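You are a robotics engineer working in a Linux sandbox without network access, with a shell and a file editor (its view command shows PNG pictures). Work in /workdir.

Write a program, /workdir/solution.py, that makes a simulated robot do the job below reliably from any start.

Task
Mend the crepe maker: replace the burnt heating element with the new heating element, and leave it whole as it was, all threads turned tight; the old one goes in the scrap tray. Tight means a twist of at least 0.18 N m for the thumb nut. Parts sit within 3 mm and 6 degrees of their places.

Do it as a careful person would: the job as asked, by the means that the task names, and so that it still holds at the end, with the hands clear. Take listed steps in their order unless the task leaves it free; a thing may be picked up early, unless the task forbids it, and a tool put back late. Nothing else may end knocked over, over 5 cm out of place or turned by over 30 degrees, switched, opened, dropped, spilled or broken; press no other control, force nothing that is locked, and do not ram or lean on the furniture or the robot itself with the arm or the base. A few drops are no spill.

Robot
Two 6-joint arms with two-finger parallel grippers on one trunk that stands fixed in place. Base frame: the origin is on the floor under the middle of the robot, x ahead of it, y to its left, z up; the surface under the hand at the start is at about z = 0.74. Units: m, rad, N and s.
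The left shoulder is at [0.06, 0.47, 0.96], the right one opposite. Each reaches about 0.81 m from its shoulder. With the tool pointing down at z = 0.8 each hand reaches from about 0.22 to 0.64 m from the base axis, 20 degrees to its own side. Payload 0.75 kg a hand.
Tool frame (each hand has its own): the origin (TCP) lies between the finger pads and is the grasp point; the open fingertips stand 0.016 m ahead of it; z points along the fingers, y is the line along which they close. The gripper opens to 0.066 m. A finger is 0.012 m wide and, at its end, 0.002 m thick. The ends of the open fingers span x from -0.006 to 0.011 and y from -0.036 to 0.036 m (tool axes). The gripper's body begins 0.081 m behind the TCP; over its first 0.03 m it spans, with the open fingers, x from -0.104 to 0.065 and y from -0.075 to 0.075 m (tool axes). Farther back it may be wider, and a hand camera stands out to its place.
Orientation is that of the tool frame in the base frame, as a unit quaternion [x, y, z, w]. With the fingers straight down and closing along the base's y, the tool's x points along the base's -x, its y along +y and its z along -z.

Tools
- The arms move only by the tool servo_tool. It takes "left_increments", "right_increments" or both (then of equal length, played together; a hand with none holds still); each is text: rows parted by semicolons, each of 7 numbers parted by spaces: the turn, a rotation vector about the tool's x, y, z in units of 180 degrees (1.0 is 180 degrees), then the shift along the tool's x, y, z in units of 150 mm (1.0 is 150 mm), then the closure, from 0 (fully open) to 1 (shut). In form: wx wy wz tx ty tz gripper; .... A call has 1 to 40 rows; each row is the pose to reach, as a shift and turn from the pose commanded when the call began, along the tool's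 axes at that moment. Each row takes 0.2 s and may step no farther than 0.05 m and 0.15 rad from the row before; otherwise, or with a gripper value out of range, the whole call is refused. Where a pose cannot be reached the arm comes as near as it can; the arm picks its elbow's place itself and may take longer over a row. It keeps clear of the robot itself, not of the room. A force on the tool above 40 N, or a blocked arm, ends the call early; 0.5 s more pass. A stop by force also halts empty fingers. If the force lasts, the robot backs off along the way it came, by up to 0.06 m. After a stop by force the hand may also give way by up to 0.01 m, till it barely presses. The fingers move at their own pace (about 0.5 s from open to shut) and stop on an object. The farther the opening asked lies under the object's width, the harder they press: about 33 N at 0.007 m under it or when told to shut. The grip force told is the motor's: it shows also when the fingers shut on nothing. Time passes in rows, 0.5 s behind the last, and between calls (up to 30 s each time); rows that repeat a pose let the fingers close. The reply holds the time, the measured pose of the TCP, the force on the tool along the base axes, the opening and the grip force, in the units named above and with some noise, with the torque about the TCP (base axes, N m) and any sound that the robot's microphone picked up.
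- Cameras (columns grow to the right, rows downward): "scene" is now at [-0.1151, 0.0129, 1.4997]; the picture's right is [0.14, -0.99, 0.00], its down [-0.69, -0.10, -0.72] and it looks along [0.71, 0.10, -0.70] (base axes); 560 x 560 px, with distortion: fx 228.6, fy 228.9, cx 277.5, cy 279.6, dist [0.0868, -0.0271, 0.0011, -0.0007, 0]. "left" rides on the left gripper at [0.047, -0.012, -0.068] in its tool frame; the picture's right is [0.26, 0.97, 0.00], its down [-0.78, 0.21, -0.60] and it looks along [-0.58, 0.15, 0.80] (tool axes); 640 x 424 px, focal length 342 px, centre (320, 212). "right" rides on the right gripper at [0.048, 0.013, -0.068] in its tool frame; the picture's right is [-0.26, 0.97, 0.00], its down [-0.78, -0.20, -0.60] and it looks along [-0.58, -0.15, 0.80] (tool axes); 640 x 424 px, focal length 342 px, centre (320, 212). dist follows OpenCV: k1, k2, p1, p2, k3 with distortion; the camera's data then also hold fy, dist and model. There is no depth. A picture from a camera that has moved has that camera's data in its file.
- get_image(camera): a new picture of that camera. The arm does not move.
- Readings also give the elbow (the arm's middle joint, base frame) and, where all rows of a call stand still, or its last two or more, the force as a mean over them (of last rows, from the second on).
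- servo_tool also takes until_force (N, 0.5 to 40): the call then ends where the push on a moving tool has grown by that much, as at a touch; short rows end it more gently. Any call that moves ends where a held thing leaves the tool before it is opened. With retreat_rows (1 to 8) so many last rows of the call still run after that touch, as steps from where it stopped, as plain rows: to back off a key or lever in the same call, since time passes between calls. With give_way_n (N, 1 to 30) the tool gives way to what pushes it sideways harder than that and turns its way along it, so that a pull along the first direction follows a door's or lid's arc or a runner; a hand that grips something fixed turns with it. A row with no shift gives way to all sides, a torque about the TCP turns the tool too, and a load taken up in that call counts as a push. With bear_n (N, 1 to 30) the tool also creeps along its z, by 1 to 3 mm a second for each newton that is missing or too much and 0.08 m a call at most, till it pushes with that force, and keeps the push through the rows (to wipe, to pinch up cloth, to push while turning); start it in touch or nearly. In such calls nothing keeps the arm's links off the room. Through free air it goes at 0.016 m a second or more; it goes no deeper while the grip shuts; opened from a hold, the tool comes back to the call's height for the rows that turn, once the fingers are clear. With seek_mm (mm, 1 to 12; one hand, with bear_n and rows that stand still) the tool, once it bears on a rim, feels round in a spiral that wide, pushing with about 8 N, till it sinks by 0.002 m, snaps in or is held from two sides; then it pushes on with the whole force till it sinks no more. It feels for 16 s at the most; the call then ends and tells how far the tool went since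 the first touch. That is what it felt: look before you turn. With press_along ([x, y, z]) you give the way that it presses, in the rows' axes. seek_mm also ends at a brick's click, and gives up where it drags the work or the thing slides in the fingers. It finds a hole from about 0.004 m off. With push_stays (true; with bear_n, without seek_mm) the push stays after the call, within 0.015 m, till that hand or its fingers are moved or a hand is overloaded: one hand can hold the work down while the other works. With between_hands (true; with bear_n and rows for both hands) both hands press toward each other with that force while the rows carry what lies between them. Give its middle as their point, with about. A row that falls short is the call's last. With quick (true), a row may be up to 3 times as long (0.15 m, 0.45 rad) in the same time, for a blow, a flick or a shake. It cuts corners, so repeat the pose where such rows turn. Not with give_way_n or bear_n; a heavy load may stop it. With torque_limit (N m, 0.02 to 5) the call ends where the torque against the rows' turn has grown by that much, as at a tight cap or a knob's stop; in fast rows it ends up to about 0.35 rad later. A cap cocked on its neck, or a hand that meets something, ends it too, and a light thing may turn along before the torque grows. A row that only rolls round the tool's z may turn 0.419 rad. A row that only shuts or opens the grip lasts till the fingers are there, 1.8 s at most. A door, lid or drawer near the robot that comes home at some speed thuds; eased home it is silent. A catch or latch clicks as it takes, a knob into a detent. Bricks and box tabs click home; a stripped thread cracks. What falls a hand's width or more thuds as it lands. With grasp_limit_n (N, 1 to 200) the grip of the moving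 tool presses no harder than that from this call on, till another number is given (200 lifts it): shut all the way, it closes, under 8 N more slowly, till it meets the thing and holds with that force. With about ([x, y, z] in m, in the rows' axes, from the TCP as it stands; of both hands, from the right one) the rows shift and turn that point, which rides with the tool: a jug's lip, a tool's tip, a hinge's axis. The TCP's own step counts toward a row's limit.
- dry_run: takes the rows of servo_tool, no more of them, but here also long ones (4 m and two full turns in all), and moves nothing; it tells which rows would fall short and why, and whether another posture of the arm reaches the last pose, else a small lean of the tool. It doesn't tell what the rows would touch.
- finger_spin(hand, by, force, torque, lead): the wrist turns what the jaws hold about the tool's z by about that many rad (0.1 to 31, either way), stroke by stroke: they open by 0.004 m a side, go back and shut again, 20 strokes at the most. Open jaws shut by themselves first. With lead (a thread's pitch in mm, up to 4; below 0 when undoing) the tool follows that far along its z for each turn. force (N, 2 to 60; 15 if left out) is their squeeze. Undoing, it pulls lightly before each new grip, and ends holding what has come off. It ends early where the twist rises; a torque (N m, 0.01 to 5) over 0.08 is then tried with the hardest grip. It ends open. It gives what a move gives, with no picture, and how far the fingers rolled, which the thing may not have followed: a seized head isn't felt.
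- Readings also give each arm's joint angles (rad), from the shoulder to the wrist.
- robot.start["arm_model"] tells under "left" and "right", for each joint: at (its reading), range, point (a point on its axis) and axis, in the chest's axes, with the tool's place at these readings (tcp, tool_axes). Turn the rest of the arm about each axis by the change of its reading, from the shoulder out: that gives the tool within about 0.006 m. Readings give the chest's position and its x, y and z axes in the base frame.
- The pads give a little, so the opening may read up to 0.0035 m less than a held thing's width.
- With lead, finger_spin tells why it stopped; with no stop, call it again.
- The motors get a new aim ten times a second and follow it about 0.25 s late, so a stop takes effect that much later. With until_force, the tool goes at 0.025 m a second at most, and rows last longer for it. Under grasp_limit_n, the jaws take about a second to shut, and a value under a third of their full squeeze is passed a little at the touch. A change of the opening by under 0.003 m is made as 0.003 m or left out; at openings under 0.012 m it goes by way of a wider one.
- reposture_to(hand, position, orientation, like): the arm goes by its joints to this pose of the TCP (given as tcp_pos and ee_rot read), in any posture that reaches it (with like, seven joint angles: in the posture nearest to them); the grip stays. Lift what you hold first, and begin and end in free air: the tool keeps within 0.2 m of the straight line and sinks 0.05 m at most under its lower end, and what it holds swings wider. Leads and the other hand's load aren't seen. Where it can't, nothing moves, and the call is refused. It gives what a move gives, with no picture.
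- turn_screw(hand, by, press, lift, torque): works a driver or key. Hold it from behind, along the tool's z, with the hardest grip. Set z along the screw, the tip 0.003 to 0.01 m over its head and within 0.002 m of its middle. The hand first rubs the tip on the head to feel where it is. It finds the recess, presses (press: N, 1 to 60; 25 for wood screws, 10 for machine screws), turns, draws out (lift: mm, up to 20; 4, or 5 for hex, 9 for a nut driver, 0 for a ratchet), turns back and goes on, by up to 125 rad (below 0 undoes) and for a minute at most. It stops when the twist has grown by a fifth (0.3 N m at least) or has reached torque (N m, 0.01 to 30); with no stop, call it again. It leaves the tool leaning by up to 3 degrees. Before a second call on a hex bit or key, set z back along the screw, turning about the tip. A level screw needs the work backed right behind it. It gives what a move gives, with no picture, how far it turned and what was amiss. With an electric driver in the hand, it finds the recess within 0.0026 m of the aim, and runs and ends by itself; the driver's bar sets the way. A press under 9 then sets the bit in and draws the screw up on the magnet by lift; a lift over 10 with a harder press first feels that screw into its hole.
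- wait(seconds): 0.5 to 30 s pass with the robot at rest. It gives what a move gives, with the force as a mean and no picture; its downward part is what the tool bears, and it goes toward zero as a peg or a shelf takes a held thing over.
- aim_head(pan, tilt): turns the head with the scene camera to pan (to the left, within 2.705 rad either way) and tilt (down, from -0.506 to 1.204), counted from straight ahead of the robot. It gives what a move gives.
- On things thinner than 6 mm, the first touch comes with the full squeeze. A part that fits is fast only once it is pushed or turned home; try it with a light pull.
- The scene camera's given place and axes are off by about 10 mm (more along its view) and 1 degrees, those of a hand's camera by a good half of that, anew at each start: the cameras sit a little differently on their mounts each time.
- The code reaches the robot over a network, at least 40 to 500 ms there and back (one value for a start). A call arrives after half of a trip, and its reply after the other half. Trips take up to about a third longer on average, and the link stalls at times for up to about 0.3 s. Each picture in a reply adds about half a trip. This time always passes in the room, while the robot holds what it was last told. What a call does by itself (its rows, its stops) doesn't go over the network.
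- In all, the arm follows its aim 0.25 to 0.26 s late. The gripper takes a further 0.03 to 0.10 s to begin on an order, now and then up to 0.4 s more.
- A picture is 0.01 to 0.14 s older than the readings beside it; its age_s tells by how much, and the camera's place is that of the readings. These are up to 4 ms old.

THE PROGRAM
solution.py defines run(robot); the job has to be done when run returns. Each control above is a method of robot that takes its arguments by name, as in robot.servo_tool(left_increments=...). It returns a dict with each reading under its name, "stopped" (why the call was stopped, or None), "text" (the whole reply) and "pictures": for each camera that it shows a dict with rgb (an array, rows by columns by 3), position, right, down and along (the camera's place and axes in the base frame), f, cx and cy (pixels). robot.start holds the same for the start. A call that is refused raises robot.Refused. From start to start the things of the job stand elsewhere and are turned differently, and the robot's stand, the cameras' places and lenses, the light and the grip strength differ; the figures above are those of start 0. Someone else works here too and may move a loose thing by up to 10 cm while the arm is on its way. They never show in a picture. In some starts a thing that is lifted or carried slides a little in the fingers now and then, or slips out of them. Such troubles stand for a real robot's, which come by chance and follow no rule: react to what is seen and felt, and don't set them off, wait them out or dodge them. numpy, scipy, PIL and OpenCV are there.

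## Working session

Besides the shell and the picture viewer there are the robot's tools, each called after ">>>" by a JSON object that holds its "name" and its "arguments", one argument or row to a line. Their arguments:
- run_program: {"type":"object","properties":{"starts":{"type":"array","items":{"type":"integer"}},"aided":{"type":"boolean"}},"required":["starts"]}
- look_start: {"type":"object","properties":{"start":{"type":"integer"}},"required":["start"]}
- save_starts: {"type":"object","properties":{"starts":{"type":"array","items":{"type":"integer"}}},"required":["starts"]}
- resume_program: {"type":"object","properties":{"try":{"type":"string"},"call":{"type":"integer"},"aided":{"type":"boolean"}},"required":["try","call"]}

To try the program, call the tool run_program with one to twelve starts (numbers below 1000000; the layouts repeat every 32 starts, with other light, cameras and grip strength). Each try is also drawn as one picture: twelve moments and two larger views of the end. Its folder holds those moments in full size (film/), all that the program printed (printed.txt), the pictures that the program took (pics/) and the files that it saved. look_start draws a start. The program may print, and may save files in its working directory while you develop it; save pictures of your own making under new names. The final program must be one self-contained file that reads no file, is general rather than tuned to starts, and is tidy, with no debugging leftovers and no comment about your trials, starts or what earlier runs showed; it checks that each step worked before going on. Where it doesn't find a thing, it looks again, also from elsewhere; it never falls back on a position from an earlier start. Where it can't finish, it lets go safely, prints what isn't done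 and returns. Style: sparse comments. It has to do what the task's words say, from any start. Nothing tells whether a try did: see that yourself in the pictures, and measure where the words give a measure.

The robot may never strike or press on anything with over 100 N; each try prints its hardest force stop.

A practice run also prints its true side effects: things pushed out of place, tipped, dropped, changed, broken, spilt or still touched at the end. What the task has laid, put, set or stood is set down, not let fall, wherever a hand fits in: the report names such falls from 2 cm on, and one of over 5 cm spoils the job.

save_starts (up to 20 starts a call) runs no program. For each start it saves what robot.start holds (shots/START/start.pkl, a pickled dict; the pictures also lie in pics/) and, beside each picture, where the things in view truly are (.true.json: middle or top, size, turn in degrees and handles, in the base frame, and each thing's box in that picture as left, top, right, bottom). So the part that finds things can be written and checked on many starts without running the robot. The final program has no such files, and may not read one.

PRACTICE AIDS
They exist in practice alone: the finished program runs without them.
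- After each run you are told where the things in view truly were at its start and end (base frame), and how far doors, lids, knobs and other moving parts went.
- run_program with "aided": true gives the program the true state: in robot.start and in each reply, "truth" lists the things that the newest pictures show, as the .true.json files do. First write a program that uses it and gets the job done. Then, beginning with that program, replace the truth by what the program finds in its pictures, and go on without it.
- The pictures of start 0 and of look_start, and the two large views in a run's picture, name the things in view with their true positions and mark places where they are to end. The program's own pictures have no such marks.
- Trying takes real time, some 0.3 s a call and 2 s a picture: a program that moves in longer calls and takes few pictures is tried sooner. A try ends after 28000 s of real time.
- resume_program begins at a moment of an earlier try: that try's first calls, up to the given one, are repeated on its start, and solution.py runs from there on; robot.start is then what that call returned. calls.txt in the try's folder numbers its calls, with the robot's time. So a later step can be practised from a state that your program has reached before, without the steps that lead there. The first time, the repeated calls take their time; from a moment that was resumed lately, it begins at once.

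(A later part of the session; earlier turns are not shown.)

```bash
cd /workdir/dev; cat src/50_handling.py src/60_nuts.py
```

```text
# ---------------------------------------------------------------- seeing, taking and putting

PAD = np.array([0.0028, 0, 0.016])
CLEAR = TABLE + 0.19
TRACKED = np.array([4 * MM] * 3 + [1 * DEG] * 3)
ROUGH = np.array([15 * MM] * 3 + [4 * DEG] * 3)
LYING = np.array([8 * MM, 8 * MM, 3 * MM, 0.7 * DEG, 0.7 * DEG, 5 * DEG])
HELD = np.array([3 * MM] * 3 + [4 * DEG] * 3)


def tips(p, yaw=0.0, pitch=0.0):
    return down(p, yaw, pitch) @ tf(-PAD)


def rolled(A, angle, shift=0.0):
    n = int(abs(angle) / 0.415) + 1
    return [up(shift * k / n) @ A @ rz(angle * k / n) for k in range(1, n + 1)]


class Part:
    """A part with its seat in the maker, and the place and width at which the fingertips take it, all in mm."""

    def __init__(self, name, shape, seat, spot, width, fitted=True):
        self.name, self.shape, self.fitted = name, shape, fitted
        self.seat, self.spot, self.width = tf(np.array(seat) * MM), np.array(spot) * MM, width * MM
        self.pose = np.eye(4)
        self.shift = np.zeros(3)


class Handling:
    def __init__(self, robot):
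        self.rig = Rig(robot)
        self.left, self.right = self.rig.left, self.rig.right
        self.plate = Part('plate', PLATE, (0, 0, 72.5), (167, 0, 29.5), 55.4)
        self.nuts = [Part(name + ' nut', NUT, (x, 0, z), (0, 0, 10), 27)
                     for name, x, z in (('left', -130, 109), ('right', 130, 109), ('inner', 0, 84.4))]
        self.bar = Part('clamp bar', BAR, (0, 0, 74.4), (0, 0, 3), 20)
        self.old = Part('burnt element', ELEMENT, (0, 0, 66), (0, -75, 11), 25.7)
        self.new = Part('new element', ELEMENT, (0, 0, 66), (0, -75, 11), 25.7, fitted=False)
        self.parts = [self.plate, *self.nuts, self.bar, self.old, self.new]

    def seat(self, part):
        return self.rig.anchor @ part.seat

    def maker(self, without=None):
        shape = Shape().join(HOUSING)
        for part in self.parts:
            if part.fitted and part is not without:
                shape.join(part.shape, part.seat[:3, 3])
        return shape

    def see(self, arm, moved=False, creep=0.5 * MM):
        """Looks with a hand's camera, and notes where the load is and, if it shows, the maker."""
        pic, hiding = arm.look(), []
        if arm.load:
            fit = find(pic, arm.load.shape, arm.load_pose, HELD, reach=18)
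            if fit.share < 0.7:
                fit = find(pic, arm.load.shape, arm.load_pose, HELD * 4, reach=60)
            pic.load_seen = fit.share > 0.55
            if pic.load_seen:
                arm.carried = fit.T
            hiding = [(arm.load.shape, arm.load_pose)]
            log('load %.2f %d' % (fit.share, fit.count), mmdeg(inv(arm.pose) @ arm.load_pose @ rx(np.pi))[:3], 'tilt %.1f' % (tilt_of(arm.load_pose) / DEG))
        if moved:
            self.rig.set_anchor(self.rig.anchor)
        M = self.rig.anchor
        for spread, reach in ((TRACKED, 12), (ROUGH, 60))[moved:]:
            fit = find(pic, self.maker(), M, spread, hiding, reach)
            pic.maker_seen = fit.share > 0.66 and fit.count > 120
            if pic.maker_seen or (fit.count < 120 and reach < 20 and fit.share > 0.5):
                break
        if pic.maker_seen:
            arm.learn(pic, fit, creep if reach < 20 else 5 * MM)
        log('maker %.2f %d' % (fit.share, fit.count), reach, mmdeg(inv(M) @ self.rig.anchor), mmdeg(inv(self.rig.anchor) @ pic.pose @ fit.T))
        return pic

    def spot(self, pic, part, spread=LYING, reach=18):
        """Finds a part near where it is thought to lie."""
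        fit = find(pic, part.shape, part.pose, spread, reach=reach)
        log('spot', part.name, '%.2f %d' % (fit.share, fit.count), mmdeg(inv(part.pose) @ pic.pose @ fit.T))
        if fit.share < 0.65 or fit.count < 30:
            return False
        P = pic.pose @ fit.T
        part.pose = flat(*(apply(P, part.spot) - apply(rz(yaw_of(P)), part.spot)), yaw_of(P))
        return True

    def holds(self, arm, part):
        return abs(arm.opening - part.width) < 0.004

    def grasp(self, arm, part, grip):
        """Comes down on a part with open fingers, at the tool pose grip in the part's frame, and shuts them."""
        arm.line(part.pose @ grip, step=0.012)
        arm.settle(part.pose @ grip)
        arm.fingers(0)
        if not self.holds(arm, part):
            arm.fingers(part.width + 0.018)
            return False
        self.attach(arm, part)
        return True

    def attach(self, arm, part):
        arm.load, arm.carried = part, inv(arm.camera(arm.q)) @ part.pose
        part.fitted = False

    def release(self, arm, rise=0.035):
        part = arm.load
        part.pose, arm.load = arm.load_pose, None
        arm.fingers(part.width + 0.016)
        arm.line(up(rise) @ arm.pose)

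    def put(self, arm, place):
        part = arm.load
        arm.swing(arm.placing(up(0.014) @ place), CLEAR)
        self.see(arm)
        arm.line(arm.placing(up(0.0005) @ place), step=0.006, free=False)
        self.release(arm)
        part.pose = place
        return self.spot(arm.look(), part)

    # fitting a part over a stud

    def aim_at(self, arm, point, goal, yaw=None):
        """Turns the wrist till lowering the shoulder would bring a point of the load to goal."""
        for _ in range(4):
            P = arm.load_pose
            steps = arm.joint_steps(apply(P, point), goal - apply(P, point), None if yaw is None else wrap(yaw - yaw_of(P)))
            log('aim', np.round(steps * 1e3, 1), arm.way)
            steps *= np.abs(steps) > [1, 1, 1, 1.2e-3, 1.2e-3, 4e-3]
            if not steps.any():
                return
            self.rig.play({arm: arm.nudged(steps)})

    def sinking(self, arm, point, depth):
        """Commands that lower a point of the load by the shoulder alone."""
        return arm.nudged(np.eye(6)[1] * arm.joint_steps(apply(arm.load_pose, point), -depth * Z)[1])

    def height(self, arm, point):
        return apply(inv(self.seat(arm.load)) @ arm.load_pose, point)[2] - point[2]

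    def tap(self, arm, point, mouth, offset, oriented):
        """Aims from just above the mouth, a height over the seat, and goes lightly past it."""
        part = arm.load
        seat = self.seat(part)
        for _ in range(4):
            gap = self.height(arm, point) - mouth
            if 0.8 * MM < gap < 3.5 * MM and arm.way[1] > 0:
                break
            self.rig.play({arm: self.sinking(arm, point, gap - (2 * MM if gap > 2.5 * MM else 5.5 * MM))})
        self.aim_at(arm, point, apply(seat, point + part.shift + (*offset, mouth)), yaw_of(seat) if oriented else None)
        log('tap gap %.1f' % ((self.height(arm, point) - mouth) * 1e3), mmdeg(inv(seat) @ arm.load_pose))
        self.rig.play({arm: self.sinking(arm, point, self.height(arm, point) - mouth + 3.5 * MM)})
        by_joints = self.height(arm, point) - mouth
        self.see(arm)
        say('tap', part.name, np.round(np.array(offset) * 1e3, 1), 'depth %.1f %.1f' % (-by_joints * 1e3, (mouth - self.height(arm, point)) * 1e3), mmdeg(inv(self.seat(part)) @ arm.load_pose)[[0, 1, 3, 4]], arm.read('force')[2])
        return self.height(arm, point) < mouth - 1.8 * MM

    def slip_on(self, arm, point, mouth, oriented=True):
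        rings = [(0, 0)] + [(r * MM * np.cos(a), r * MM * np.sin(a)) for r, n in ((0, 1), (1.0, 5), (2.0, 9))
                            for a in np.arange(n) * 4 * np.pi / n]
        return any(self.tap(arm, point, mouth, offset, oriented) for offset in rings)

    def teach(self, arm):
        """Notes where a part that is known to sit right seems to be."""
        self.see(arm)
        part = arm.load
        part.shift = (apply(inv(self.seat(part)) @ arm.load_pose, part.spot) - part.spot) * (1, 1, 0)
        say('teach', part.name, mmdeg(inv(self.seat(part)) @ arm.load_pose))


# ---------------------------------------------------------------- the thumb nuts

ON_NUT = np.array([0.002, 0, 0.026])
ROLL_END = 2.85
PERCH, STUD_TIP = 6 * MM, 14 * MM
ASTRIDE = 0.04


class Nuts(Handling):
    def over(self, nut, roll, lift=0.0):
        """The left hand upright over a nut, its last joint at roll."""
        T = down(nut.pose[:3, 3] + lift * Z)
        return T @ rz(self.left.solve(T @ tf(-ON_NUT))[5] - roll) @ tf(-ON_NUT)

    def centre(self, nut, roll):
        arm = self.left
        self.spot(arm.look(), nut, np.array([6 * MM] * 3 + [1 * DEG] * 3))
        for _ in range(3):
            if np.all(np.abs(apply(inv(arm.pose), nut.pose[:3, 3]) - ON_NUT) < [0.0018, 0.003, 0.002]):
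                break
            arm.line(self.over(nut, roll))

    def stroke(self, nut, angle):
        """Shuts the fingers and rolls about the nut's own axis."""
        arm = self.left
        A = tf((nut.pose - arm.pose)[:3, 3] * (1, 1, 0)) @ arm.read_pose()
        nut.pose = up(-angle / (2 * np.pi) * MM) @ nut.pose
        return [0.0, A] + rolled(A, angle, 0.001 if angle < 0 else -0.002)

    def risen(self, nut):
        return (nut.pose - self.seat(nut))[2, 3]

    def unscrew(self, nut):
        arm = self.left
        nut.pose = self.seat(nut)
        arm.grip = closure(ASTRIDE)
        arm.swing(self.over(nut, -ROLL_END, 0.024), CLEAR)
        self.see(arm)
        nut.pose = self.seat(nut)
        arm.line(self.over(nut, -ROLL_END), step=0.012)
        for k in range(14):
            self.centre(nut, -ROLL_END)
            log('risen %.1f' % (self.risen(nut) * 1e3))
            steps = self.stroke(nut, -2 * ROLL_END)
            back = [ASTRIDE] + rolled(steps[-1], 2 * ROLL_END)
            if k < 6:
                self.rig.play({arm: steps + back})
                continue
            self.rig.play({arm: steps})
            if self.holds(arm, nut):
                self.attach(arm, nut)
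                self.teach(arm)
                arm.line(up(0.007) @ arm.pose, free=False)
                say('lift', k, arm.read('force'), '%.1f' % (self.height(arm, np.zeros(3)) * 1e3))
                if arm.read('force')[2] > -9:
                    arm.line(up(0.03) @ arm.pose)
                    return
                arm.load, nut.fitted = None, True
                arm.relax()
            self.rig.play({arm: [ASTRIDE] + rolled(arm.aim, 2 * ROLL_END)})
        raise Trouble('the %s does not come off' % nut.name)
```

```bash
cd /workdir/dev; cat x1.py; cat devhead.py
```

```text
def old_state(job, run):
    rig = job.rig
    load_state(job, '/workdir/runs/%s/state_d.pkl' % run)
    job.plate.fitted = job.nuts[0].fitted = job.nuts[1].fitted = False

def take(job, arm, part, grip):
    if part.fitted: part.pose = job.seat(part)
    arm.grip = closure(part.width + 0.018)
    arm.swing(up(0.035) @ part.pose @ grip, CLEAR)
    pic = job.see(arm)
    if part.fitted: part.pose = job.seat(part)
    else: job.spot(pic, part, reach=40)
    return job.grasp(arm, part, grip)

def hold_down(job):
    R = job.right; M = job.rig.anchor
    R.grip = 1.0
    p = apply(M, (0.05, -0.1, 0.0605)); d = p - shoulder(-1); yaw = np.arctan2(d[1], d[0]) + 0.3
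    pitch = next(t for t in np.arange(0.6, 1.3, 0.05) if R.reaches(tips(p + 0.05 * Z, yaw, t), tips(p - 0.03 * Z, yaw, t), spare=1))
    say('pitch', pitch)
    G = tips(p, yaw, pitch)
    R.swing(up(0.04) @ G, CLEAR); job.see(R)
    G = tips(apply(job.rig.anchor, (0.05, -0.1, 0.0605)), yaw, pitch)
    R.line(up(0.004) @ G, step=0.01, free=False)
    for f in (10, 25):
        job.rig.play({R: [blend(R.aim, R.pressing(up(0.004) @ G, -f * Z), t) for t in (.33, .66, 1)]})
        say('hold', f, R.read('force'), mmdeg(inv(G) @ R.pose))
    return G

def run(robot):
    job = Nuts(robot); rig = job.rig; L, R = job.left, job.right
    old_state(job, '011_start%d' % START)
    nut, bar, old = job.nuts[2], job.bar, job.old
    job.see(L, moved=True)
    job.unscrew(nut)
    O = np.zeros(3)
    L.line(L.placing(tf(nut.shift) @ up(0.022) @ flat(*job.seat(nut)[:3, 3], yaw_of(L.load_pose))), step=0.01); job.see(L)
    for off in ((0, 0), (0.7, 0), (0, -0.7), (-1.3, 0), (0, 1.3), (2, 0)):
        job.tap(L, O, STUD_TIP, np.array(off) * MM, False)
        if tilt_of(L.load_pose) > 0.15: break
    L.line(up(0.03) @ L.pose)
    job.put(L, flat(0.33, 0.49, TABLE, yaw_of(L.load_pose)))
    dump_state(job, 'e')
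    grip = tips(bar.spot, 0)
    say('bar', take(job, L, bar, grip), L.opening); job.teach(L)
    L.line(up(0.03) @ L.pose, step=0.008, free=False); job.see(L); say(things(rig, 'bar', 'hous'), L.read('force'))
    L.line(up(0.02) @ L.pose); job.see(L)
    BARP = flat(0.385, 0.57, TABLE, -np.pi / 2)
    say('put', job.put(L, BARP))
    M = rig.anchor
    for p, d, yaw in (((0, 0, .08), .2, -1.7), ((0, 0, .08), .2, 0.0)):
        L.swing(L.view(apply(M, p), d, yaw), CLEAR); job.see(L)
    grip = tips(old.spot, 0, 0.0)
    say('old', take(job, L, old, grip), L.opening); job.teach(L)
    P = L.pose; free = False
    def pull(forces):
        for f in forces:
            rig.play({L: [blend(L.aim, L.pressing(P, f * Z), t) for t in (.5, 1)]}); L.look()
            say('pull', f, L.read('force'), np.round((L.pose - P)[:3, 3] * 1e3, 1), things(rig, 'elem', 'hous'), extra(rig.now))
            t = things(rig, 'hous')
            if (L.pose - P)[2, 3] > 0.004: return not t or t[0][2] < 0.8025
        return False
    free = pull((8, 12, 16, 20, 24, 28, 32))
    if not free:
        rig.play({L: [blend(L.aim, L.pressing(P, 0 * Z), t) for t in (.25, .5, .75, 1)]})
        G = hold_down(job)
        free = pull((16, 20, 24, 28, 32, 36, 40))
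        R.line(up(0.01) @ G, G @ up(-0.1), free=False); R.swing(down((0.36, -0.3, 1.0)))
    dump_state(job, 'f')
    if not free: return
    L.line(up(0.03) @ P); job.see(L); L.line(up(0.06) @ P); job.see(L)
    say('put', job.put(L, flat(0.51, 0.58, TABLE, -np.pi / 2)))
    M = rig.anchor
    for p, d, yaw, pitch in (((0, -.075, .07), .15, -1.7, 0), ((0, -.075, .07), .15, -0.1, 0), ((0, -.075, .07), .15, 1.3, 0), ((0, 0, .07), .2, -1.7, 0), ((0, 0, .07), .2, 0, 0), ((0, 0.05, .07), .16, -1.0, 0)):
        L.swing(L.view(apply(M, p), d, yaw, pitch), CLEAR); job.see(L)
    dump_state(job, 'g')
    say('old', take(job, L, old, grip), L.opening)
    L.line(up(0.03) @ L.pose); job.see(L)
    L.swing(L.placing(up(0.03) @ job.seat(old)), CLEAR); job.see(L)
    L.line(L.placing(up(0.02) @ job.seat(old) @ tf(old.shift)), step=0.005); job.see(L)
    for mouth in (16, 13, 10, 7, 4):
        if not job.tap(L, old.spot, mouth * MM, (0, 0), True): break
    P = L.placing(job.seat(old) @ tf(old.shift))
    for f in (6, 12, 18, 24, 30, 36):
        rig.play({L: [blend(L.aim, L.pressing(P, -f * Z), t) for t in (.5, 1)]}); t = extra(rig.now); job.see(L)
        say('push', f, L.read('force'), mmdeg(inv(job.seat(old)) @ L.load_pose), things(rig, 'elem'), t)
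        if job.height(L, old.spot) < 0.001 and f > 20: break
    rig.play({L: [blend(L.aim, L.read_pose(), t) for t in (.33, .66, 1)]}); job.release(L); old.fitted = True; job.see(L)
    dump_state(job, 'h')
    say('bar', take(job, L, bar, tips(bar.spot, 0)))
    L.line(up(0.03) @ L.pose); job.see(L)
    L.swing(L.placing(up(0.04) @ job.seat(bar)), CLEAR); job.see(L)
    L.line(L.placing(up(0.03) @ job.seat(bar) @ tf(bar.shift)), step=0.005); job.see(L)
    if not job.slip_on(L, O, 0.024): return
    L.line(L.placing(up(0.014) @ job.seat(bar) @ tf(bar.shift)), step=0.005, free=False); job.see(L)
    if not job.slip_on(L, O, 0.0115): return
    L.line(L.placing(job.seat(bar) @ tf(bar.shift)), step=0.005, free=False); job.see(L)
    say(mmdeg(inv(job.seat(bar)) @ L.load_pose)); job.release(L); bar.fitted = True; job.see(L); say(things(rig, 'bar'))
    L.grip = closure(0.045)
    L.swing(job.over(nut, 2.0, 0.03), CLEAR); job.spot(L.look(), nut, reach=40)
    L.line(job.over(nut, 2.0), step=0.012); job.centre(nut, 2.0); L.fingers(0); job.attach(L, nut)
    L.line(up(0.03) @ L.pose); job.see(L)
    P = nut.pose; nut.pose = job.seat(nut); T = job.over(nut, ROLL_END, 0.035)
    L.swing(T, CLEAR); job.see(L)
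    L.line(L.placing(tf(nut.shift) @ up(0.021) @ flat(*job.seat(nut)[:3, 3], yaw_of(L.load_pose))), step=0.007); job.see(L)
    if not job.slip_on(L, O, STUD_TIP, False): return
    rig.play({L: job.sinking(L, O, job.height(L, O) - PERCH + 0.001)}); job.see(L)
    nut.pose = flat(*L.load_pose[:3, 3], 0); L.load = None; nut.fitted = True
    dump_state(job, 'i')
    for k in range(10):
        if k: job.centre(nut, ROLL_END)
        say('risen %.1f' % (job.risen(nut) * 1e3), things(rig, 'nut')[:1])
        if job.risen(nut) < 0.0014: break
        steps = job.stroke(nut, 2 * ROLL_END)
        rig.play({L: steps + [ASTRIDE] + rolled(steps[-1], -2 * ROLL_END)})
    dump_state(job, 'j')
    for k in range(3):
        if k: job.centre(nut, ROLL_END)
        A = job.stroke(nut, 2 * ROLL_END)[1]
        rig.play({L: [0.0, A]})
        ok = rig.play({L: [up(-0.001) @ A @ rz(2 * ROLL_END * j / 30) for j in range(1, 31)]}, torque_limit=0.12)
        t = extra(rig.now); L.look(); say(ok, '%.2f' % L.q[5], L.read('wrist_torque'), things(rig, 'nut')[:1], t)
        if not ok:
            for j in range(6):
                rig.play({L: [L.aim @ rz(0.04 if j < 3 else 0.15)]}); t = extra(rig.now); L.look(); say('%.3f' % L.q[5], L.read('wrist_torque'), L.opening, things(rig, 'nut')[:1], t)
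            break
        rig.play({L: [ASTRIDE] + rolled(L.aim, -2 * ROLL_END)})
    L.relax(); L.fingers(0.045); L.line(up(0.04) @ L.pose); job.see(L); say(things(rig, 'nut', 'hous'))


# ---------------------------------------------------------------- development only
import pickle, os, time
np.set_printoptions(precision=4, suppress=True, linewidth=200)
LOGF = open('log.txt', 'a'); LOG = []; NPIC = [0]
def log(*a):
    print(*a, file=LOGF, flush=True)
def say(*a):
    print(*a); log(*a)
def extra(r):
    return ' | '.join(l for l in r['text'].split('\n') if not l.startswith(('left_', 'right_', 'chest', 'head', 'clock')) and 'joints allow' not in l)
def mmdeg(T):
    return np.round(twist(T) * [1e3, 1e3, 1e3, 1 / DEG, 1 / DEG, 1 / DEG], 1)
NCALL = [0]; T0 = time.time()
START = int(os.getcwd().split('start')[-1]) if 'start' in os.getcwd() else -1
def _call(self, tool, **kw):
    r = getattr(self.robot, tool)(**kw); NCALL[0] += 1
    if 'left_tcp_pos' in r: self.now = r
    hs = [h for h in SIDE if h + '_increments' in kw or kw.get('hand') == h] or (list(SIDE) if tool == 'wait' else [])
    opts = {k: (v if 'incr' not in k else v.count(';') + 1) for k, v in kw.items()}
    s = '#%d %.1f %s %s' % (NCALL[0], r.get('clock', 0), tool[:6], ' '.join('%s=%s' % (k.replace('_increments', ''), v) for k, v in opts.items()))
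    for h in hs:
        a = getattr(self, h)
        s += ' %s%s F%s T%s op %.1f/%.0f' % (h[0].upper(), np.round(a.pose[:3, 3] * 1e3, 1), r[h + '_force'], r[h + '_wrist_torque'], r[h + '_opening'] * 1e3, r[h + '_grip_force'])
    log(s, r['stopped'] or '', extra(r), 'rt%d' % (time.time() - T0))
    return r
Rig.call = _call
def _picture(self, camera):
    r = self.robot.get_image(camera=camera); NCALL[0] += 1
    NPIC[0] += 1
    arm = getattr(self, camera, None)
    pickle.dump(dict(pic=r['pictures'][camera], cam=camera, last={k: v for k, v in self.now.items() if k != 'pictures'}, truth=r.get('truth'), call=NCALL[0],
                     mount=arm and arm.mount, error=arm and arm.error), open('v%03d.pkl' % NPIC[0], 'wb'))
    self.truth = r.get('truth')
    log('#%d pic %d %s' % (NCALL[0], NPIC[0], camera))
    return Picture(r['pictures'][camera])
Rig.picture = _picture
def dump_state(job, name):
    rig = job.rig; plain = lambda o: {k: (v.name if k == 'load' and v else v) for k, v in vars(o).items() if k not in ('rig', 'shape', 'left', 'right', 'parts', 'nuts') and (k == 'load' or not isinstance(v, Part))}
    st = dict(arms={h: plain(getattr(rig, h)) for h in SIDE}, parts=[plain(p) for p in job.parts], job=plain(job), call=NCALL[0], rig={k: getattr(rig, k) for k in ('state', 'doubt', 'anchor')})
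    pickle.dump(st, open('state_%s.pkl' % name, 'wb')); say('STATE', name, 'call', NCALL[0])
def load_state(job, path):
    st = pickle.load(open(path, 'rb')); rig = job.rig
    for h in SIDE:
        arm = getattr(rig, h); vars(arm).update(st['arms'][h])
        arm.load = next((p for p in job.parts if p.name == arm.load), None)
    vars(rig).update(st['rig']); vars(job).update(st.get('job', {}))
    for p, v in zip(job.parts, st.get('parts', ())): vars(p).update({k: x for k, x in v.items() if k not in ('seat', 'spot', 'width')})
    NCALL[0] = st['call']
def things(rig, *names):
    return [t['centre'] + [t['yaw'], t['tilt']] for t in getattr(rig, 'truth', None) or [] if any(n in t['name'] for n in names) and 'centre' in t]
def truth(rig, name, t=None):
    return [flat(*x['centre'][:2], x['foot_top_z'][0], x['yaw'] * DEG) for x in (t or rig.truth) if x['name'] == name]

_play = Rig.play
def play(self, aims, free=False, **o):
    q0 = {a: (a.q, a.joints_of(a.aim)) for a in aims}
    r = _play(self, aims, free, **o)
    with open('moves.pkl', 'ab') as f:
        for a, p in aims.items():
            pickle.dump(dict(call=NCALL[0], arm=a.name, free=free, q0=q0[a][0], aim0=q0[a][1], cmd=[inverse(a.side, T) for T in p if np.ndim(T)], q=a.q, F=a.read('force'), T=a.read('wrist_torque'), ok=r, op=a.opening), f)
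    return r
Rig.play = play
```

```bash
cd /workdir/dev; cat ecommon.py; cat sim.py; cat lib.py; cat lay.py; cat tab2.py; cat vm.py
```

```text
def find(pic, shape, T, wide=False, others=(), sg=np.array([15 * MM] * 3 + [4 * DEG] * 3)):
    T0 = inv(pic.pose) @ T
    others = [(s, inv(pic.pose) @ P) for s, P in others]
    starts = swing(pic, shape, T0, others, reach=60, rolls=(-.06, 0, .06), zooms=(.96, 1, 1.04)) if wide else swing(pic, shape, T0, others, reach=18, keep=2)
    return max([refine(pic, shape, S, sg, others, reaches=(12, 8, 5, 3, 2), prior=T0) for S in starts], key=lambda f: f.count)

def see(arm, shape, wide=False, moved=False):
    rig = arm.rig; M = rig.anchor
    if moved: rig.set_anchor(M)
    pic = arm.look(); f = find(pic, shape, M, wide)
    if f.share > .6: arm.learn(pic, f)
    log('see %.2f %d' % (f.share, f.count), mmdeg(inv(M) @ pic.pose @ f.T), mmdeg(inv(rig.anchor) @ pic.pose @ f.T))
    return rig.anchor

def setup(rig):
    L, R = rig.left, rig.right
    rig.set_anchor(truth(rig, 'crepe maker housing', rig.robot.start['truth'])[0])
    rig.play({L: L.swing_path(down((0.36, 0.42, 0.97), 0.)), R: R.swing_path(down((0.36, -0.3, 0.95), 0.))}, free=True)
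    say(L.find_mount(), R.find_mount())
    S = maker_shape()
    for k, (p, d, yaw) in enumerate((((0, 0, .1), .3, -.6), ((0, 0, .1), .26, -1.6), ((-.1, 0, .1), .2, 0.4))):
        L.swing(L.view(apply(rig.anchor, p), d, yaw))
        see(L, S, wide=True)

def roll_rows(A, angle, shift=(0, 0, 0)):
    n = int(abs(angle) / 0.415) + 1
    return [tf(np.array(shift) * k / n) @ A @ rz(angle * k / n) for k in range(1, n + 1)]

def things(rig, *names):
    return [t['centre'] + [t['yaw'], t['tilt']] for t in rig.truth if any(n in t['name'] for n in names)]

NUT = Shape(1.0); add_nut(NUT)
def see_nut(arm, p):
    pic = arm.look()
    f = find(pic, NUT, tf(p), sg=np.array([6 * MM] * 3 + [1 * DEG] * 3))
    n = apply(pic.pose @ f.T, (0, 0, 0.018)) - (0, 0, 0.018)
    log('nut %.2f %d' % (f.share, f.count), np.round(apply(inv(arm.pose), n) * 1e3, 1), 'z %.1f' % ((n[2] - TABLE) * 1e3))
    return n if f.share > .6 else p

PAD = np.array([0.0028, 0, 0.016])
def tips(p, yaw=0.0, pitch=0.0):
    return down(p, yaw, pitch) @ tf(-PAD)

ON_NUT = np.array([0.002, 0, 0.026])
def over_nut(arm, p, q6, lift=0.0):
    T = down(p + (0, 0, lift), 0.0)
    return T @ rz(-arm.side * (q6 - arm.solve(T @ tf(-ON_NUT))[5])) @ tf(-ON_NUT)

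def rolled(A, angle, shift=(0, 0, 0)):
    n = int(abs(angle) / 0.415) + 1
    return [tf(np.array(shift) * k / n) @ A @ rz(angle * k / n) for k in range(1, n + 1)]

def centre(arm, p, q6):
    p = see_nut(arm, p)
    for k in range(3):
        e = apply(inv(arm.pose), p) - ON_NUT
        if abs(e[0]) < 0.0018 and abs(e[1]) < 0.003 and abs(e[2]) < 0.002: break
        arm.line(over_nut(arm, p, q6))
    log('e', np.round((apply(inv(arm.pose), p) - ON_NUT) * 1e3, 1))
    return p

def axis_aim(arm, p):
    A = arm.read_pose()
    return tf(np.r_[(p - arm.pose[:3, 3])[:2], 0]) @ A

def unscrew(arm, p):
    rig = arm.rig; s = arm.side
    arm.grip = closure(0.04)
    arm.swing(over_nut(arm, p, -2.85 * s, 0.022))
    p = see_nut(arm, p)
    arm.line(over_nut(arm, p, -2.85 * s), step=0.012)
    for k in range(10):
        p = centre(arm, p, -2.85 * s)
        arm.fingers(0)
        A = axis_aim(arm, p)
        if not rig.play({arm: [A] + rolled(A, -5.7, (0, 0, 0.001))}) or arm.opening < 0.02: return False
        if k >= 6:
            P = arm.pose; arm.line(up(0.007) @ P, free=False)
            say(k, 'rise %.1f Fz %.1f' % ((arm.pose[2, 3] - P[2, 3]) * 1e3, arm.read('force')[2]), things(rig, 'nut', 'hous')[:2], 'rt%d' % (time.time() - T0))
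            if arm.read('force')[2] > -9:
                arm.line(up(0.03) @ P); return True
            arm.relax()
        A = arm.aim; arm.grip = closure(0.04)
        rig.play({arm: [A] + rolled(A, 5.7)})
        p = p + (0, 0, 0.001)
    return False

def park_nut(arm, xy):
    p = see_nut(arm, apply(arm.pose, ON_NUT))
    held = apply(inv(arm.pose), p)
    G = down((*xy, TABLE), 0.0) @ tf(-held)
    arm.line(up(0.03) @ arm.pose)
    H = G.copy(); H[2, 3] = arm.pose[2, 3]
    arm.swing(H); arm.line(up(0.012) @ G, step=0.03); arm.line(up(-0.003) @ G, step=0.005, free=False)
    say('park dz %.1f' % ((arm.pose - G)[2, 3] * 1e3), arm.read('force'))
    arm.relax(); arm.fingers(0.042); arm.line(up(0.03) @ G); see_nut(arm, np.array([*xy, TABLE])); arm.line(H, step=0.03)

def ear_grip(M, g, flip, pitch):
    return M @ tips((g * 0.13, 0, 0.104), flip, pitch)

def drag(arm, g, goal, S):
    rig = arm.rig; M = rig.anchor
    def plan(M):
        a = apply(M, (g * 0.13, 0, 0)); tail = apply(M, (-g * 0.2, 0, 0)); n = int(norm(goal - a) / 0.012) + 1; out = []
        for k in range(1, n + 1):
            p = a + (goal - a) * k / n; d = unit(p - tail); tail = p - 0.33 * d
            out.append(flat(*(p - 0.13 * d), np.arctan2(g * d[1], g * d[0])))
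        return out
    way = plan(M)
    pitch = next(t for t in np.arange(0, 0.7, 0.05) if all(arm.reaches(ear_grip(T, g, 0, t), spare=1) for T in (M, way[-1], up(0.035) @ M, up(0.035) @ way[-1])))
    arm.grip = closure(0.056)
    arm.swing(up(0.035) @ ear_grip(M, g, 0, pitch)); M = see(arm, S)
    arm.line(ear_grip(M, g, 0, pitch), step=0.012); arm.settle(ear_grip(M, g, 0, pitch), 0.003)
    arm.fingers(0)
    way = plan(M)
    ok = arm.line(*[ear_grip(T, g, 0, pitch) for T in way], free=False)
    G = ear_grip(way[-1], g, 0, pitch)
    say('drag', g, 'pitch %.2f op %.1f' % (pitch, arm.opening * 1e3), ok, mmdeg(inv(G) @ arm.pose), arm.read('force'))
    arm.relax(); arm.fingers(0.056)
    P = arm.pose
    arm.line(up(0.035) @ ear_grip(tf(np.r_[(P - G)[:2, 3], 0]) @ way[-1], g, 0, pitch))
    rig.set_anchor(tf(np.r_[(P - G)[:2, 3], 0]) @ way[-1]); M = see(arm, S, wide=True)
    say(' model miss', mmdeg(inv(way[-1]) @ M), things(rig, 'hous'), np.round(M[:2, 3], 3))

def shift_maker(rig, goal):
    S = maker_shape(); L = rig.left
    for k in range(5):
        miss = {g: norm(apply(goal, (g * 0.13, 0, 0)) - apply(rig.anchor, (g * 0.13, 0, 0))) for g in (-1, 1)}
        if max(miss.values()) < 0.02: return
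        g = max(miss, key=miss.get)
        drag(L, g, apply(goal, (g * 0.13, 0, 0)), S)

BENCH = flat(0.41, 0.27, TABLE, -100 * DEG)
PARK = flat(0.365, -0.165, TABLE - 0.0725, -82 * DEG)
def handle_grip(arm, P):
    g = -arm.side
    return P @ tips((g * 0.167, 0, 0.102), 0 if g < 0 else np.pi, 0.2 if g < 0 else 0.62)

def carry(rig, grips, poses, A, step=0.015, **o):
    way = []
    for B in poses:
        m = twist(inv(A) @ B); n = int(max(norm(m[:3]) / step, norm(m[3:]) / 0.05)) + 1
        way += [blend(A, B, k / n) for k in range(1, n + 1)]; A = B
    return rig.play({arm: arm.aims([arm.solve(P @ G) for P in way]) for arm, G in grips.items()}, **o)

def plate_off(rig):
    L, R = rig.left, rig.right; S = maker_shape(())
    for arm in (R, L):
        arm.grip = 0.0
        for back in (0.10, 0.04):
            arm.swing(handle_grip(arm, rig.anchor) @ up(-back)); see(arm, S, wide=back > 0.05)
        G = handle_grip(arm, rig.anchor)
        arm.line(G @ up(-0.02)); see(arm, S); G = handle_grip(arm, rig.anchor); arm.line(G, step=0.012); arm.settle(G, 0.002)
        say(arm.name, mmdeg(inv(G) @ arm.pose))
    dump_state(rig, 'p')
    L.grip = R.grip = 1.0
    rig.play({L: [L.aim], R: [R.aim]})
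    M = rig.anchor
    grips = {a: inv(M) @ a.pose for a in (L, R)}
    carry(rig, grips, [up(0.02) @ M], M, 0.007); L.look(); R.look(); say(things(rig, 'plate', 'hous'), L.read('force'), R.read('force'), L.opening, R.opening)
    carry(rig, grips, [up(0.07) @ M], up(0.02) @ M); say('up', L.read('force'), R.read('force'), [mmdeg(inv(up(0.07) @ M @ G) @ a.pose) for a, G in grips.items()])
    L.look(); R.look(); say(things(rig, 'plate', 'hous'))
    carry(rig, grips, [up(0.1425) @ PARK, up(0.015) @ PARK], up(0.07) @ M, 0.022); say('down', L.read('force'), R.read('force'), [mmdeg(inv(up(0.015) @ PARK @ G) @ a.pose) for a, G in grips.items()])
    carry(rig, grips, [up(-0.002) @ PARK], up(0.015) @ PARK, 0.006); say(L.read('force'), R.read('force'))
    rig.play({a: [a.read_pose()] for a in grips})
    L.grip = R.grip = 0.0
    rig.play({L: [L.aim], R: [R.aim]})
    rig.play({a: a.path([a.pose @ up(-0.04), up(0.09) @ a.pose @ up(-0.04)]) for a in grips}, free=True)
    L.look(); R.look(); say(things(rig, 'plate', 'hous'))
"""Kinematic stand-in: runs solution.py against an ideal robot to catch programming errors."""
import sys,os,pickle,json,numpy as np,types
from scipy.spatial.transform import Rotation as Rot
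start=int(sys.argv[1]); os.makedirs(f'/tmp/sim_start{start}',exist_ok=True); os.chdir(f'/tmp/sim_start{start}')
for f in os.listdir('.'): os.remove(f)
S=types.ModuleType('s'); exec(compile(open('/workdir/solution.py').read(),'solution.py','exec'),S.__dict__)
sys.path.insert(0,'/workdir/dev'); from lay import layout
class Refused(Exception): pass
class Robot:
    Refused=Refused
    def __init__(s):
        s.start=pickle.load(open(f'/workdir/shots/{start}/start.pkl','rb')); s.start['truth']=list(layout(start).values())
        s.T={h:S.tf(s.start[h+'_tcp_pos'],Rot.from_quat(s.start[h+'_ee_rot']).as_rotvec()) for h in S.SIDE}; s.op={h:.066 for h in S.SIDE}; s.t=0; s.C=dict(s.T)
    def reply(s,**k):
        r=dict(s.start); r.update(text='',stopped=None,clock=s.t,**k)
        for h in S.SIDE:
            r[h+'_tcp_pos']=list(s.T[h][:3,3]); r[h+'_ee_rot']=list(Rot.from_matrix(s.T[h][:3,:3]).as_quat()); r[h+'_opening']=s.op[h]
            r[h+'_joint angles']=list(np.insert(S.inverse(S.SIDE[h],s.T[h]),2,0))
        return r
    def servo_tool(s,**k):
        n=0
        for h in S.SIDE:
            if h+'_increments' not in k: continue
            rows=[np.array(r.split(),float) for r in k[h+'_increments'].split(';')]; A=s.C[h]; B=A; qr=S.inverse(S.SIDE[h],s.T[h]); n=len(rows); q0=S.inverse(S.SIDE[h],A)
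            assert n<=40
            for r in rows:
                C=A@S.tf(r[3:6]*.15,r[:3]*np.pi); d=S.twist(S.inv(B)@C); B=C; q=S.inverse(S.SIDE[h],C)
                assert S.norm(d[:3])<=.05 and (S.norm(d[3:])<=.15 or (S.norm(d[3:5])<.003 and abs(d[5])<.419)),(h,d)
                assert np.all(q>S.LOW-.1) and np.all(q<S.HIGH+.1) and np.abs(q-q0).max()<.6,(h,q,q0); q0=q; qr=np.clip(qr,q-S.FRICTION*.9,q+S.FRICTION*.9)
            s.C[h]=B; s.T[h]=S.forward(S.SIDE[h],qr); s.op[h]=max(.0265,.066*(1-r[6]))
        s.t+=.2*n+.7
        return s.reply()
    def get_image(s,camera):
        p=dict(s.start['pictures'][camera])
        if camera in S.SIDE:
            C=s.T[camera]@S.MOUNT[camera]; p.update(position=C[:3,3],right=C[:3,0],down=C[:3,1],along=C[:3,2])
        return s.reply(pictures={camera:p})
    def wait(s,seconds): s.t+=seconds; return s.reply()
    def aim_head(s,**k): return s.reply()
S.find=lambda pic,shape,T,*a,**k:S.Fit(S.inv(pic.pose)@T,np.eye(6)*1e6,1.,200.)
S.Arm.find_mount=lambda s:True
S.say=S.log
S.Handling.holds=lambda *a:True
S.things=lambda *a:[]
_ls=S.load_state
def ls(job,path):
    m=_ls(job,path); rig=job.rig
    for h in S.SIDE: r.T[h]=r.C[h]=getattr(rig,h).aim
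    rig.now=r.reply(); return m
S.load_state=ls
r=Robot(); S.run(r); print(start,'ok',round(r.t),'s',S.NCALL)
import glob, pickle, json, sys, os, time
sys.path.insert(0,'/workdir/dev')
from mont import mont
for _f in sorted(glob.glob('/workdir/dev/src/*.py')): exec(compile(open(_f).read(),_f,'exec'))
np.set_printoptions(precision=4, suppress=True, linewidth=200)
def load(run,k): return pickle.load(open(f'/workdir/runs/{run}/v{k:03d}.pkl','rb'))
def draw(pic,items,sc=1.5,label='',crop=None):
    im=(255*(pic.rgb[...,::-1]/255.)**0.7).astype(np.uint8)
    im=cv2.resize(im,None,fx=sc,fy=sc,interpolation=cv2.INTER_CUBIC)
    for it in items:
        shape,T,col=it[:3]
        uv=outline(pic,shape,T,it[3] if len(it)>3 else ())[2]
        for u in uv: cv2.circle(im,tuple(np.round(((u+.5)*sc-.5)*16).astype(int)),10,col,-1,cv2.LINE_AA,4)
    if crop is not None: im=im[int(crop[1]*sc):int(crop[3]*sc),int(crop[0]*sc):int(crop[2]*sc)].copy()
    cv2.putText(im,label,(3,14),0,0.5,(0,255,255),1)
    return im
def tool_of(d,h): return tf(d['last'][h+'_tcp_pos'],Rotation.from_quat(d['last'][h+'_ee_rot']).as_rotvec())
def handpic(run,k,mask=True):
    d=load(run,k); pic=Picture(d['pic']); h=d['cam']; s=SIDE[h]; e=d['error']
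    q=inverse(s,pic.told@inv(MOUNT[h])); pic.tool=forward(s,q+e[:6]); pic.pose=pic.tool@tf(e[6:9],e[9:])@d['mount']
    if mask: mask_fingers(pic,d['mount'],d['last'][h+'_opening'])
    pic.d=d
    return pic
def npics(run): return len(glob.glob(f'/workdir/runs/{run}/v*.pkl'))
def state(run,n): return pickle.load(open(f'/workdir/runs/{run}/state_{n}.pkl','rb'))
def moves(run):
    out=[]
    with open(f'/workdir/runs/{run}/moves.pkl','rb') as f:
        try:
            while True: out.append(pickle.load(f))
        except EOFError: return out
def plot(series,title='',size=(460,300)):
    im=np.full((size[1],size[0],3),255,np.uint8); al=np.vstack([np.c_[x,y] for x,y in series]); lo,hi=np.nanmin(al,0),np.nanmax(al,0)+1e-9
    P=lambda x,y:(int(10+(x-lo[0])/(hi[0]-lo[0])*(size[0]-20)),int(size[1]-10-(y-lo[1])/(hi[1]-lo[1])*(size[1]-30)))
    cv2.line(im,P(lo[0],0),P(hi[0],0),(200,200,200));cv2.line(im,P(0,lo[1]),P(0,hi[1]),(200,200,200))
    for (x,y),c in zip(series,((200,0,0),(0,0,220),(0,150,0),(0,150,200))):
        for a,b in zip(x,y):
            if np.isfinite(a+b): cv2.circle(im,P(a,b),2,c,-1)
    cv2.putText(im,'%s x %.3g..%.3g y %.3g..%.3g'%(title,lo[0],hi[0],lo[1],hi[1]),(3,14),0,.45,(0,0,0)); return im
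import json,numpy as np,cv2,pickle
def layout(s):
    T={}
    for c in ('scene','left','right'):
        for t in json.load(open(f'/workdir/shots/{s}/pics/000_{c}.true.json'))['things']:
            if 'centre' in t: T[t['name']]=t
    return T
if __name__=='__main__':
    ims=[]
    for s in range(32):
        T=layout(s); im=np.full((200,380,3),255,np.uint8)
        P=lambda p:(int(190-p[1]*260),int(235-p[0]*260))
        for sd in (1,-1): cv2.circle(im,P((.06,.47*sd)),int(.58*260),(200,200,200),1)
        cv2.line(im,P((.25,1)),P((.25,-1)),(0,120,200),1)
        for n,col in (('crepe maker housing',(0,0,0)),('crepe plate',(120,120,120)),('heating element',(255,0,0)),('scrap tray',(0,0,255)),('leaflet',(0,160,0))):
            if n not in T: continue
            t=T[n]; a=np.radians(t['yaw']); R=np.array([[np.cos(a),-np.sin(a)],[np.sin(a),np.cos(a)]])
            c=np.array([(-1,-1),(1,-1),(1,1),(-1,1)])*np.array(t['size'][:2])/2@R.T+t['centre'][:2]
            cv2.polylines(im,[np.array([P(p) for p in c])],True,col,1)
        cv2.putText(im,str(s),(3,14),0,.5,(0,0,0),1); cv2.rectangle(im,(0,0),(379,199),(0,0,0)); ims.append(im)
    cv2.imwrite('pics/a.png',np.vstack([np.hstack(ims[i:i+4]) for i in range(0,32,4)]))
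from lib import *
from lay import layout
def top_view(pic,z=TABLE,cell=0.004):
    x,y=np.meshgrid(np.arange(1.1,0.1,-cell),np.arange(1.0,-1.0,-cell),indexing='ij')
    uv=pic.pixel(np.dstack([x,y,0*x+z]))
    return x,y,pic.sample(uv,pic.rgb),pic.usable(uv)
ims=[]
for s in range(32):
    st=pickle.load(open(f'/workdir/shots/{s}/start.pkl','rb')); pic=Picture(st['pictures']['scene'])
    x,y,im,ok=top_view(pic)
    f=cv2.GaussianBlur(im.astype(np.float32),(0,0),1)+3
    warm=np.log(f[...,0]/f[...,2]); gr=np.log(f[...,0]/f[...,1])
    T=layout(s); 
    im=(255*(im[...,::-1]/255.)**0.7).astype(np.uint8)
    for g in np.arange(.2,1.0,.1): cv2.line(im,(0,int((1.1-g)/.004)),(8,int((1.1-g)/.004)),(0,255,255))
    for g in np.arange(-.9,1.0,.1): cv2.line(im,(int((1-g)/.004),240),(int((1-g)/.004),250),(0,255,255))
    cv2.putText(im,str(s),(10,14),0,.5,(0,255,255)); ims.append(im)
    h=T['crepe maker housing']; 
    print(s,h['centre'][:2],h['yaw'],[ (T[n]['centre'][:2],T[n]['yaw']) if n in T else None for n in('heating element','scrap tray','leaflet')],np.round(pic.pose[:3,3],2), [k for k in T if k not in('crepe maker housing','heating element','scrap tray','leaflet','thumb nut','crepe plate')])
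cv2.imwrite('/workdir/pics/a.png',mont(ims,4))
import sys,pickle,cv2,numpy as np
sys.path.insert(0,'/workdir/dev'); from mont import mont
run=sys.argv[1]; n=int(sys.argv[2]); sc=float(sys.argv[3]); ims=[]
for k in sys.argv[4:]:
    d=pickle.load(open(f'/workdir/runs/{run}/v{int(k):03d}.pkl','rb'))
    im=(255*(d['pic']['rgb'][...,::-1]/255.)**0.7).astype(np.uint8)
    im=cv2.resize(im,None,fx=sc,fy=sc,interpolation=cv2.INTER_AREA if sc<1 else cv2.INTER_CUBIC)
    cv2.putText(im,k,(3,14),0,0.5,(0,255,255),1); ims.append(im)
cv2.imwrite('/workdir/pics/a.png',mont(ims,n))
```

View /workdir/start0/pics/000_scene.png

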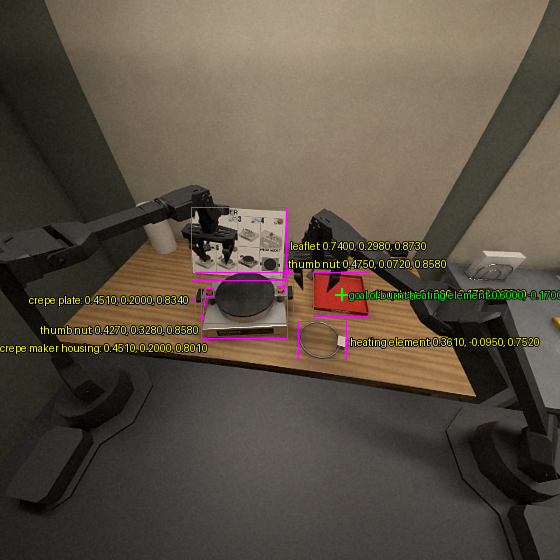

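```bash
cd /workdir; ls; ls runs; ls shots | head -50; ls shots/0 shots/0/pics; cat shots/0/pics/*scene*.true.json | head -120; sed -n 1,200p dev/e.py | tail -60
```

```text
__pycache__
dev
pics
runs
shots
solution.py
start0
002_start1
004_start0
005_start0
006_start0
006_start2
006_start20
006_start23
006_start3
006_start8
007_start0
008_start0
009_start0
010_start20
010_start8
011_start0
011_start13
011_start14
011_start15
011_start17
011_start24
011_start7
011_start8
012_start13
013_start15
014_start14
0
1
10
11
12
13
14
15
16
17
18
19
2
20
21
22
23
24
25
26
27
28
29
3
30
31
4
5
6
7
8
9
shots/0:
pics
start.pkl

shots/0/pics:
000_left.json
000_left.png
000_left.true.json
000_right.json
000_right.png
000_right.true.json
000_scene.json
000_scene.png
000_scene.true.json
{"time_s": 0.0, "things": [{"name": "crepe maker housing", "centre": [0.451, 0.2, 0.801], "size": [0.3, 0.24, 0.123], "yaw": -79.0, "tilt": 0, "foot_top_z": [0.74, 0.863], "box": [201, 280, 287, 338]}, {"name": "heating element", "centre": [0.361, -0.095, 0.752], "size": [0.152, 0.164, 0.025], "yaw": -8.0, "tilt": 0, "foot_top_z": [0.74, 0.765], "box": [298, 321, 346, 359]}, {"name": "crepe plate", "centre": [0.451, 0.2, 0.834], "size": [0.354, 0.219, 0.042], "yaw": -79.0, "tilt": 0, "foot_top_z": [0.813, 0.855], "box": [195, 272, 293, 323]}, {"name": "thumb nut", "centre": [0.427, 0.328, 0.858], "size": [0.028, 0.028, 0.018], "yaw": -79.0, "tilt": 0, "foot_top_z": [0.849, 0.867], "box": [205, 288, 213, 296]}, {"name": "thumb nut", "centre": [0.475, 0.072, 0.858], "size": [0.028, 0.028, 0.018], "yaw": -79.0, "tilt": 0, "foot_top_z": [0.849, 0.867], "box": [277, 286, 284, 293]}, {"name": "maker scrap", "top": [0.6, -0.17, 0.744], "size": [0.214, 0.209], "yaw": -90.0}, {"name": "leaflet", "centre": [0.74, 0.298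, 0.873], "size": [0.42, 0.193, 0.265], "yaw": -88.0, "tilt": 0, "foot_top_z": [0.74, 1.005], "box": [191, 207, 286, 280]}, {"name": "scrap tray", "centre": [0.6, -0.17, 0.751], "size": [0.22, 0.215, 0.022], "yaw": -90.0, "tilt": 0, "foot_top_z": [0.74, 0.762], "box": [313, 272, 369, 316]}]}    way = []
    for B in poses:
        m = twist(inv(A) @ B); n = int(max(norm(m[:3]) / step, norm(m[3:]) / 0.05)) + 1
        way += [blend(A, B, k / n) for k in range(1, n + 1)]; A = B
    return rig.play({arm: arm.aims([arm.solve(P @ G) for P in way]) for arm, G in grips.items()}, **o)

def plate_off(rig):
    L, R = rig.left, rig.right; S = maker_shape(())
    for arm in (R, L):
        arm.grip = 0.0
        for back in (0.10, 0.04):
            arm.swing(handle_grip(arm, rig.anchor) @ up(-back)); see(arm, S, wide=back > 0.05)
        G = handle_grip(arm, rig.anchor)
        arm.line(G @ up(-0.02)); see(arm, S); G = handle_grip(arm, rig.anchor); arm.line(G, step=0.012); arm.settle(G, 0.002)
        say(arm.name, mmdeg(inv(G) @ arm.pose))
    dump_state(rig, 'p')
    L.grip = R.grip = 1.0
    rig.play({L: [L.aim], R: [R.aim]})
    M = rig.anchor
    grips = {a: inv(M) @ a.pose for a in (L, R)}
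    carry(rig, grips, [up(0.02) @ M], M, 0.007); L.look(); R.look(); say(things(rig, 'plate', 'hous'), L.read('force'), R.read('force'), L.opening, R.opening)
    carry(rig, grips, [up(0.07) @ M], up(0.02) @ M); say('up', L.read('force'), R.read('force'), [mmdeg(inv(up(0.07) @ M @ G) @ a.pose) for a, G in grips.items()])
    L.look(); R.look(); say(things(rig, 'plate', 'hous'))
    carry(rig, grips, [up(0.1425) @ PARK, up(0.015) @ PARK], up(0.07) @ M, 0.022); say('down', L.read('force'), R.read('force'), [mmdeg(inv(up(0.015) @ PARK @ G) @ a.pose) for a, G in grips.items()])
    carry(rig, grips, [up(-0.002) @ PARK], up(0.015) @ PARK, 0.006); say(L.read('force'), R.read('force'))
    rig.play({a: [a.read_pose()] for a in grips})
    L.grip = R.grip = 0.0
    rig.play({L: [L.aim], R: [R.aim]})
    rig.play({a: a.path([a.pose @ up(-0.04), up(0.09) @ a.pose @ up(-0.04)]) for a in grips}, free=True)
    L.look(); R.look(); say(things(rig, 'plate', 'hous'))
def rethread(rig):
    L = rig.left; S = maker_shape((1,))
    p0 = apply(rig.anchor, (-0.13, 0, 0.109))
    say('off', unscrew(L, p0))
    dump_state(rig, 'b')
    held = apply(inv(L.pose), see_nut(L, apply(L.pose, ON_NUT)))
    rig.set_anchor(rig.anchor); see(L, S)
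    for off in ((0, 0), (1.5, 0), (0, 3), (-4.5, 0), (0, 0)):
        stud = apply(rig.anchor, (-0.13, 0, 0.115)) + (off[0] * MM, off[1] * MM, 0)
        T = over_nut(L, stud, 2.85); T = tf(stud - apply(T, held)) @ T
        L.line(up(0.014) @ T); L.line(up(-0.003) @ T, step=0.004, free=False)
        n = see_nut(L, apply(L.pose, held)); held = apply(inv(L.pose), n)
        say(off, np.round(apply(inv(rig.anchor), n) * 1e3, 1), L.read('force'), things(rig, 'nut')[:1])
        if off != (0, 0) or not hasattr(rig, 'again'):
            rig.again = 1; L.line(up(0.018) @ T); see(L, S)
    dump_state(rig, 'c')
    p = n
    for k in range(9):
        A = up(-0.002) @ axis_aim(L, p)
        ok = rig.play({L: [A] + rolled(A, 5.7, (0, 0, -0.001))}, torque_limit=0.25)
        say(k, ok, 'q6 %.2f' % L.q[5], L.read('wrist_torque'), L.read('force'), things(rig, 'nut')[:1])
        if not ok: break
        L.relax(); A = L.aim; L.grip = closure(0.04); rig.play({L: [A] + rolled(A, -5.7)})
        p = centre(L, p - (0, 0, 0.001), 2.85); L.fingers(0)
    dump_state(rig, 'd')
    for k in range(5):
        L.look(); say('q6 %.3f' % L.q[5], L.read('wrist_torque'), things(rig, 'nut', 'hous')[:2])
        rig.play({L: [L.aim @ rz(0.02)] * 2})
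    L.relax(); L.fingers(0.045); L.line(up(0.03) @ L.pose); L.look(); say(things(rig, 'nut', 'hous'))
```

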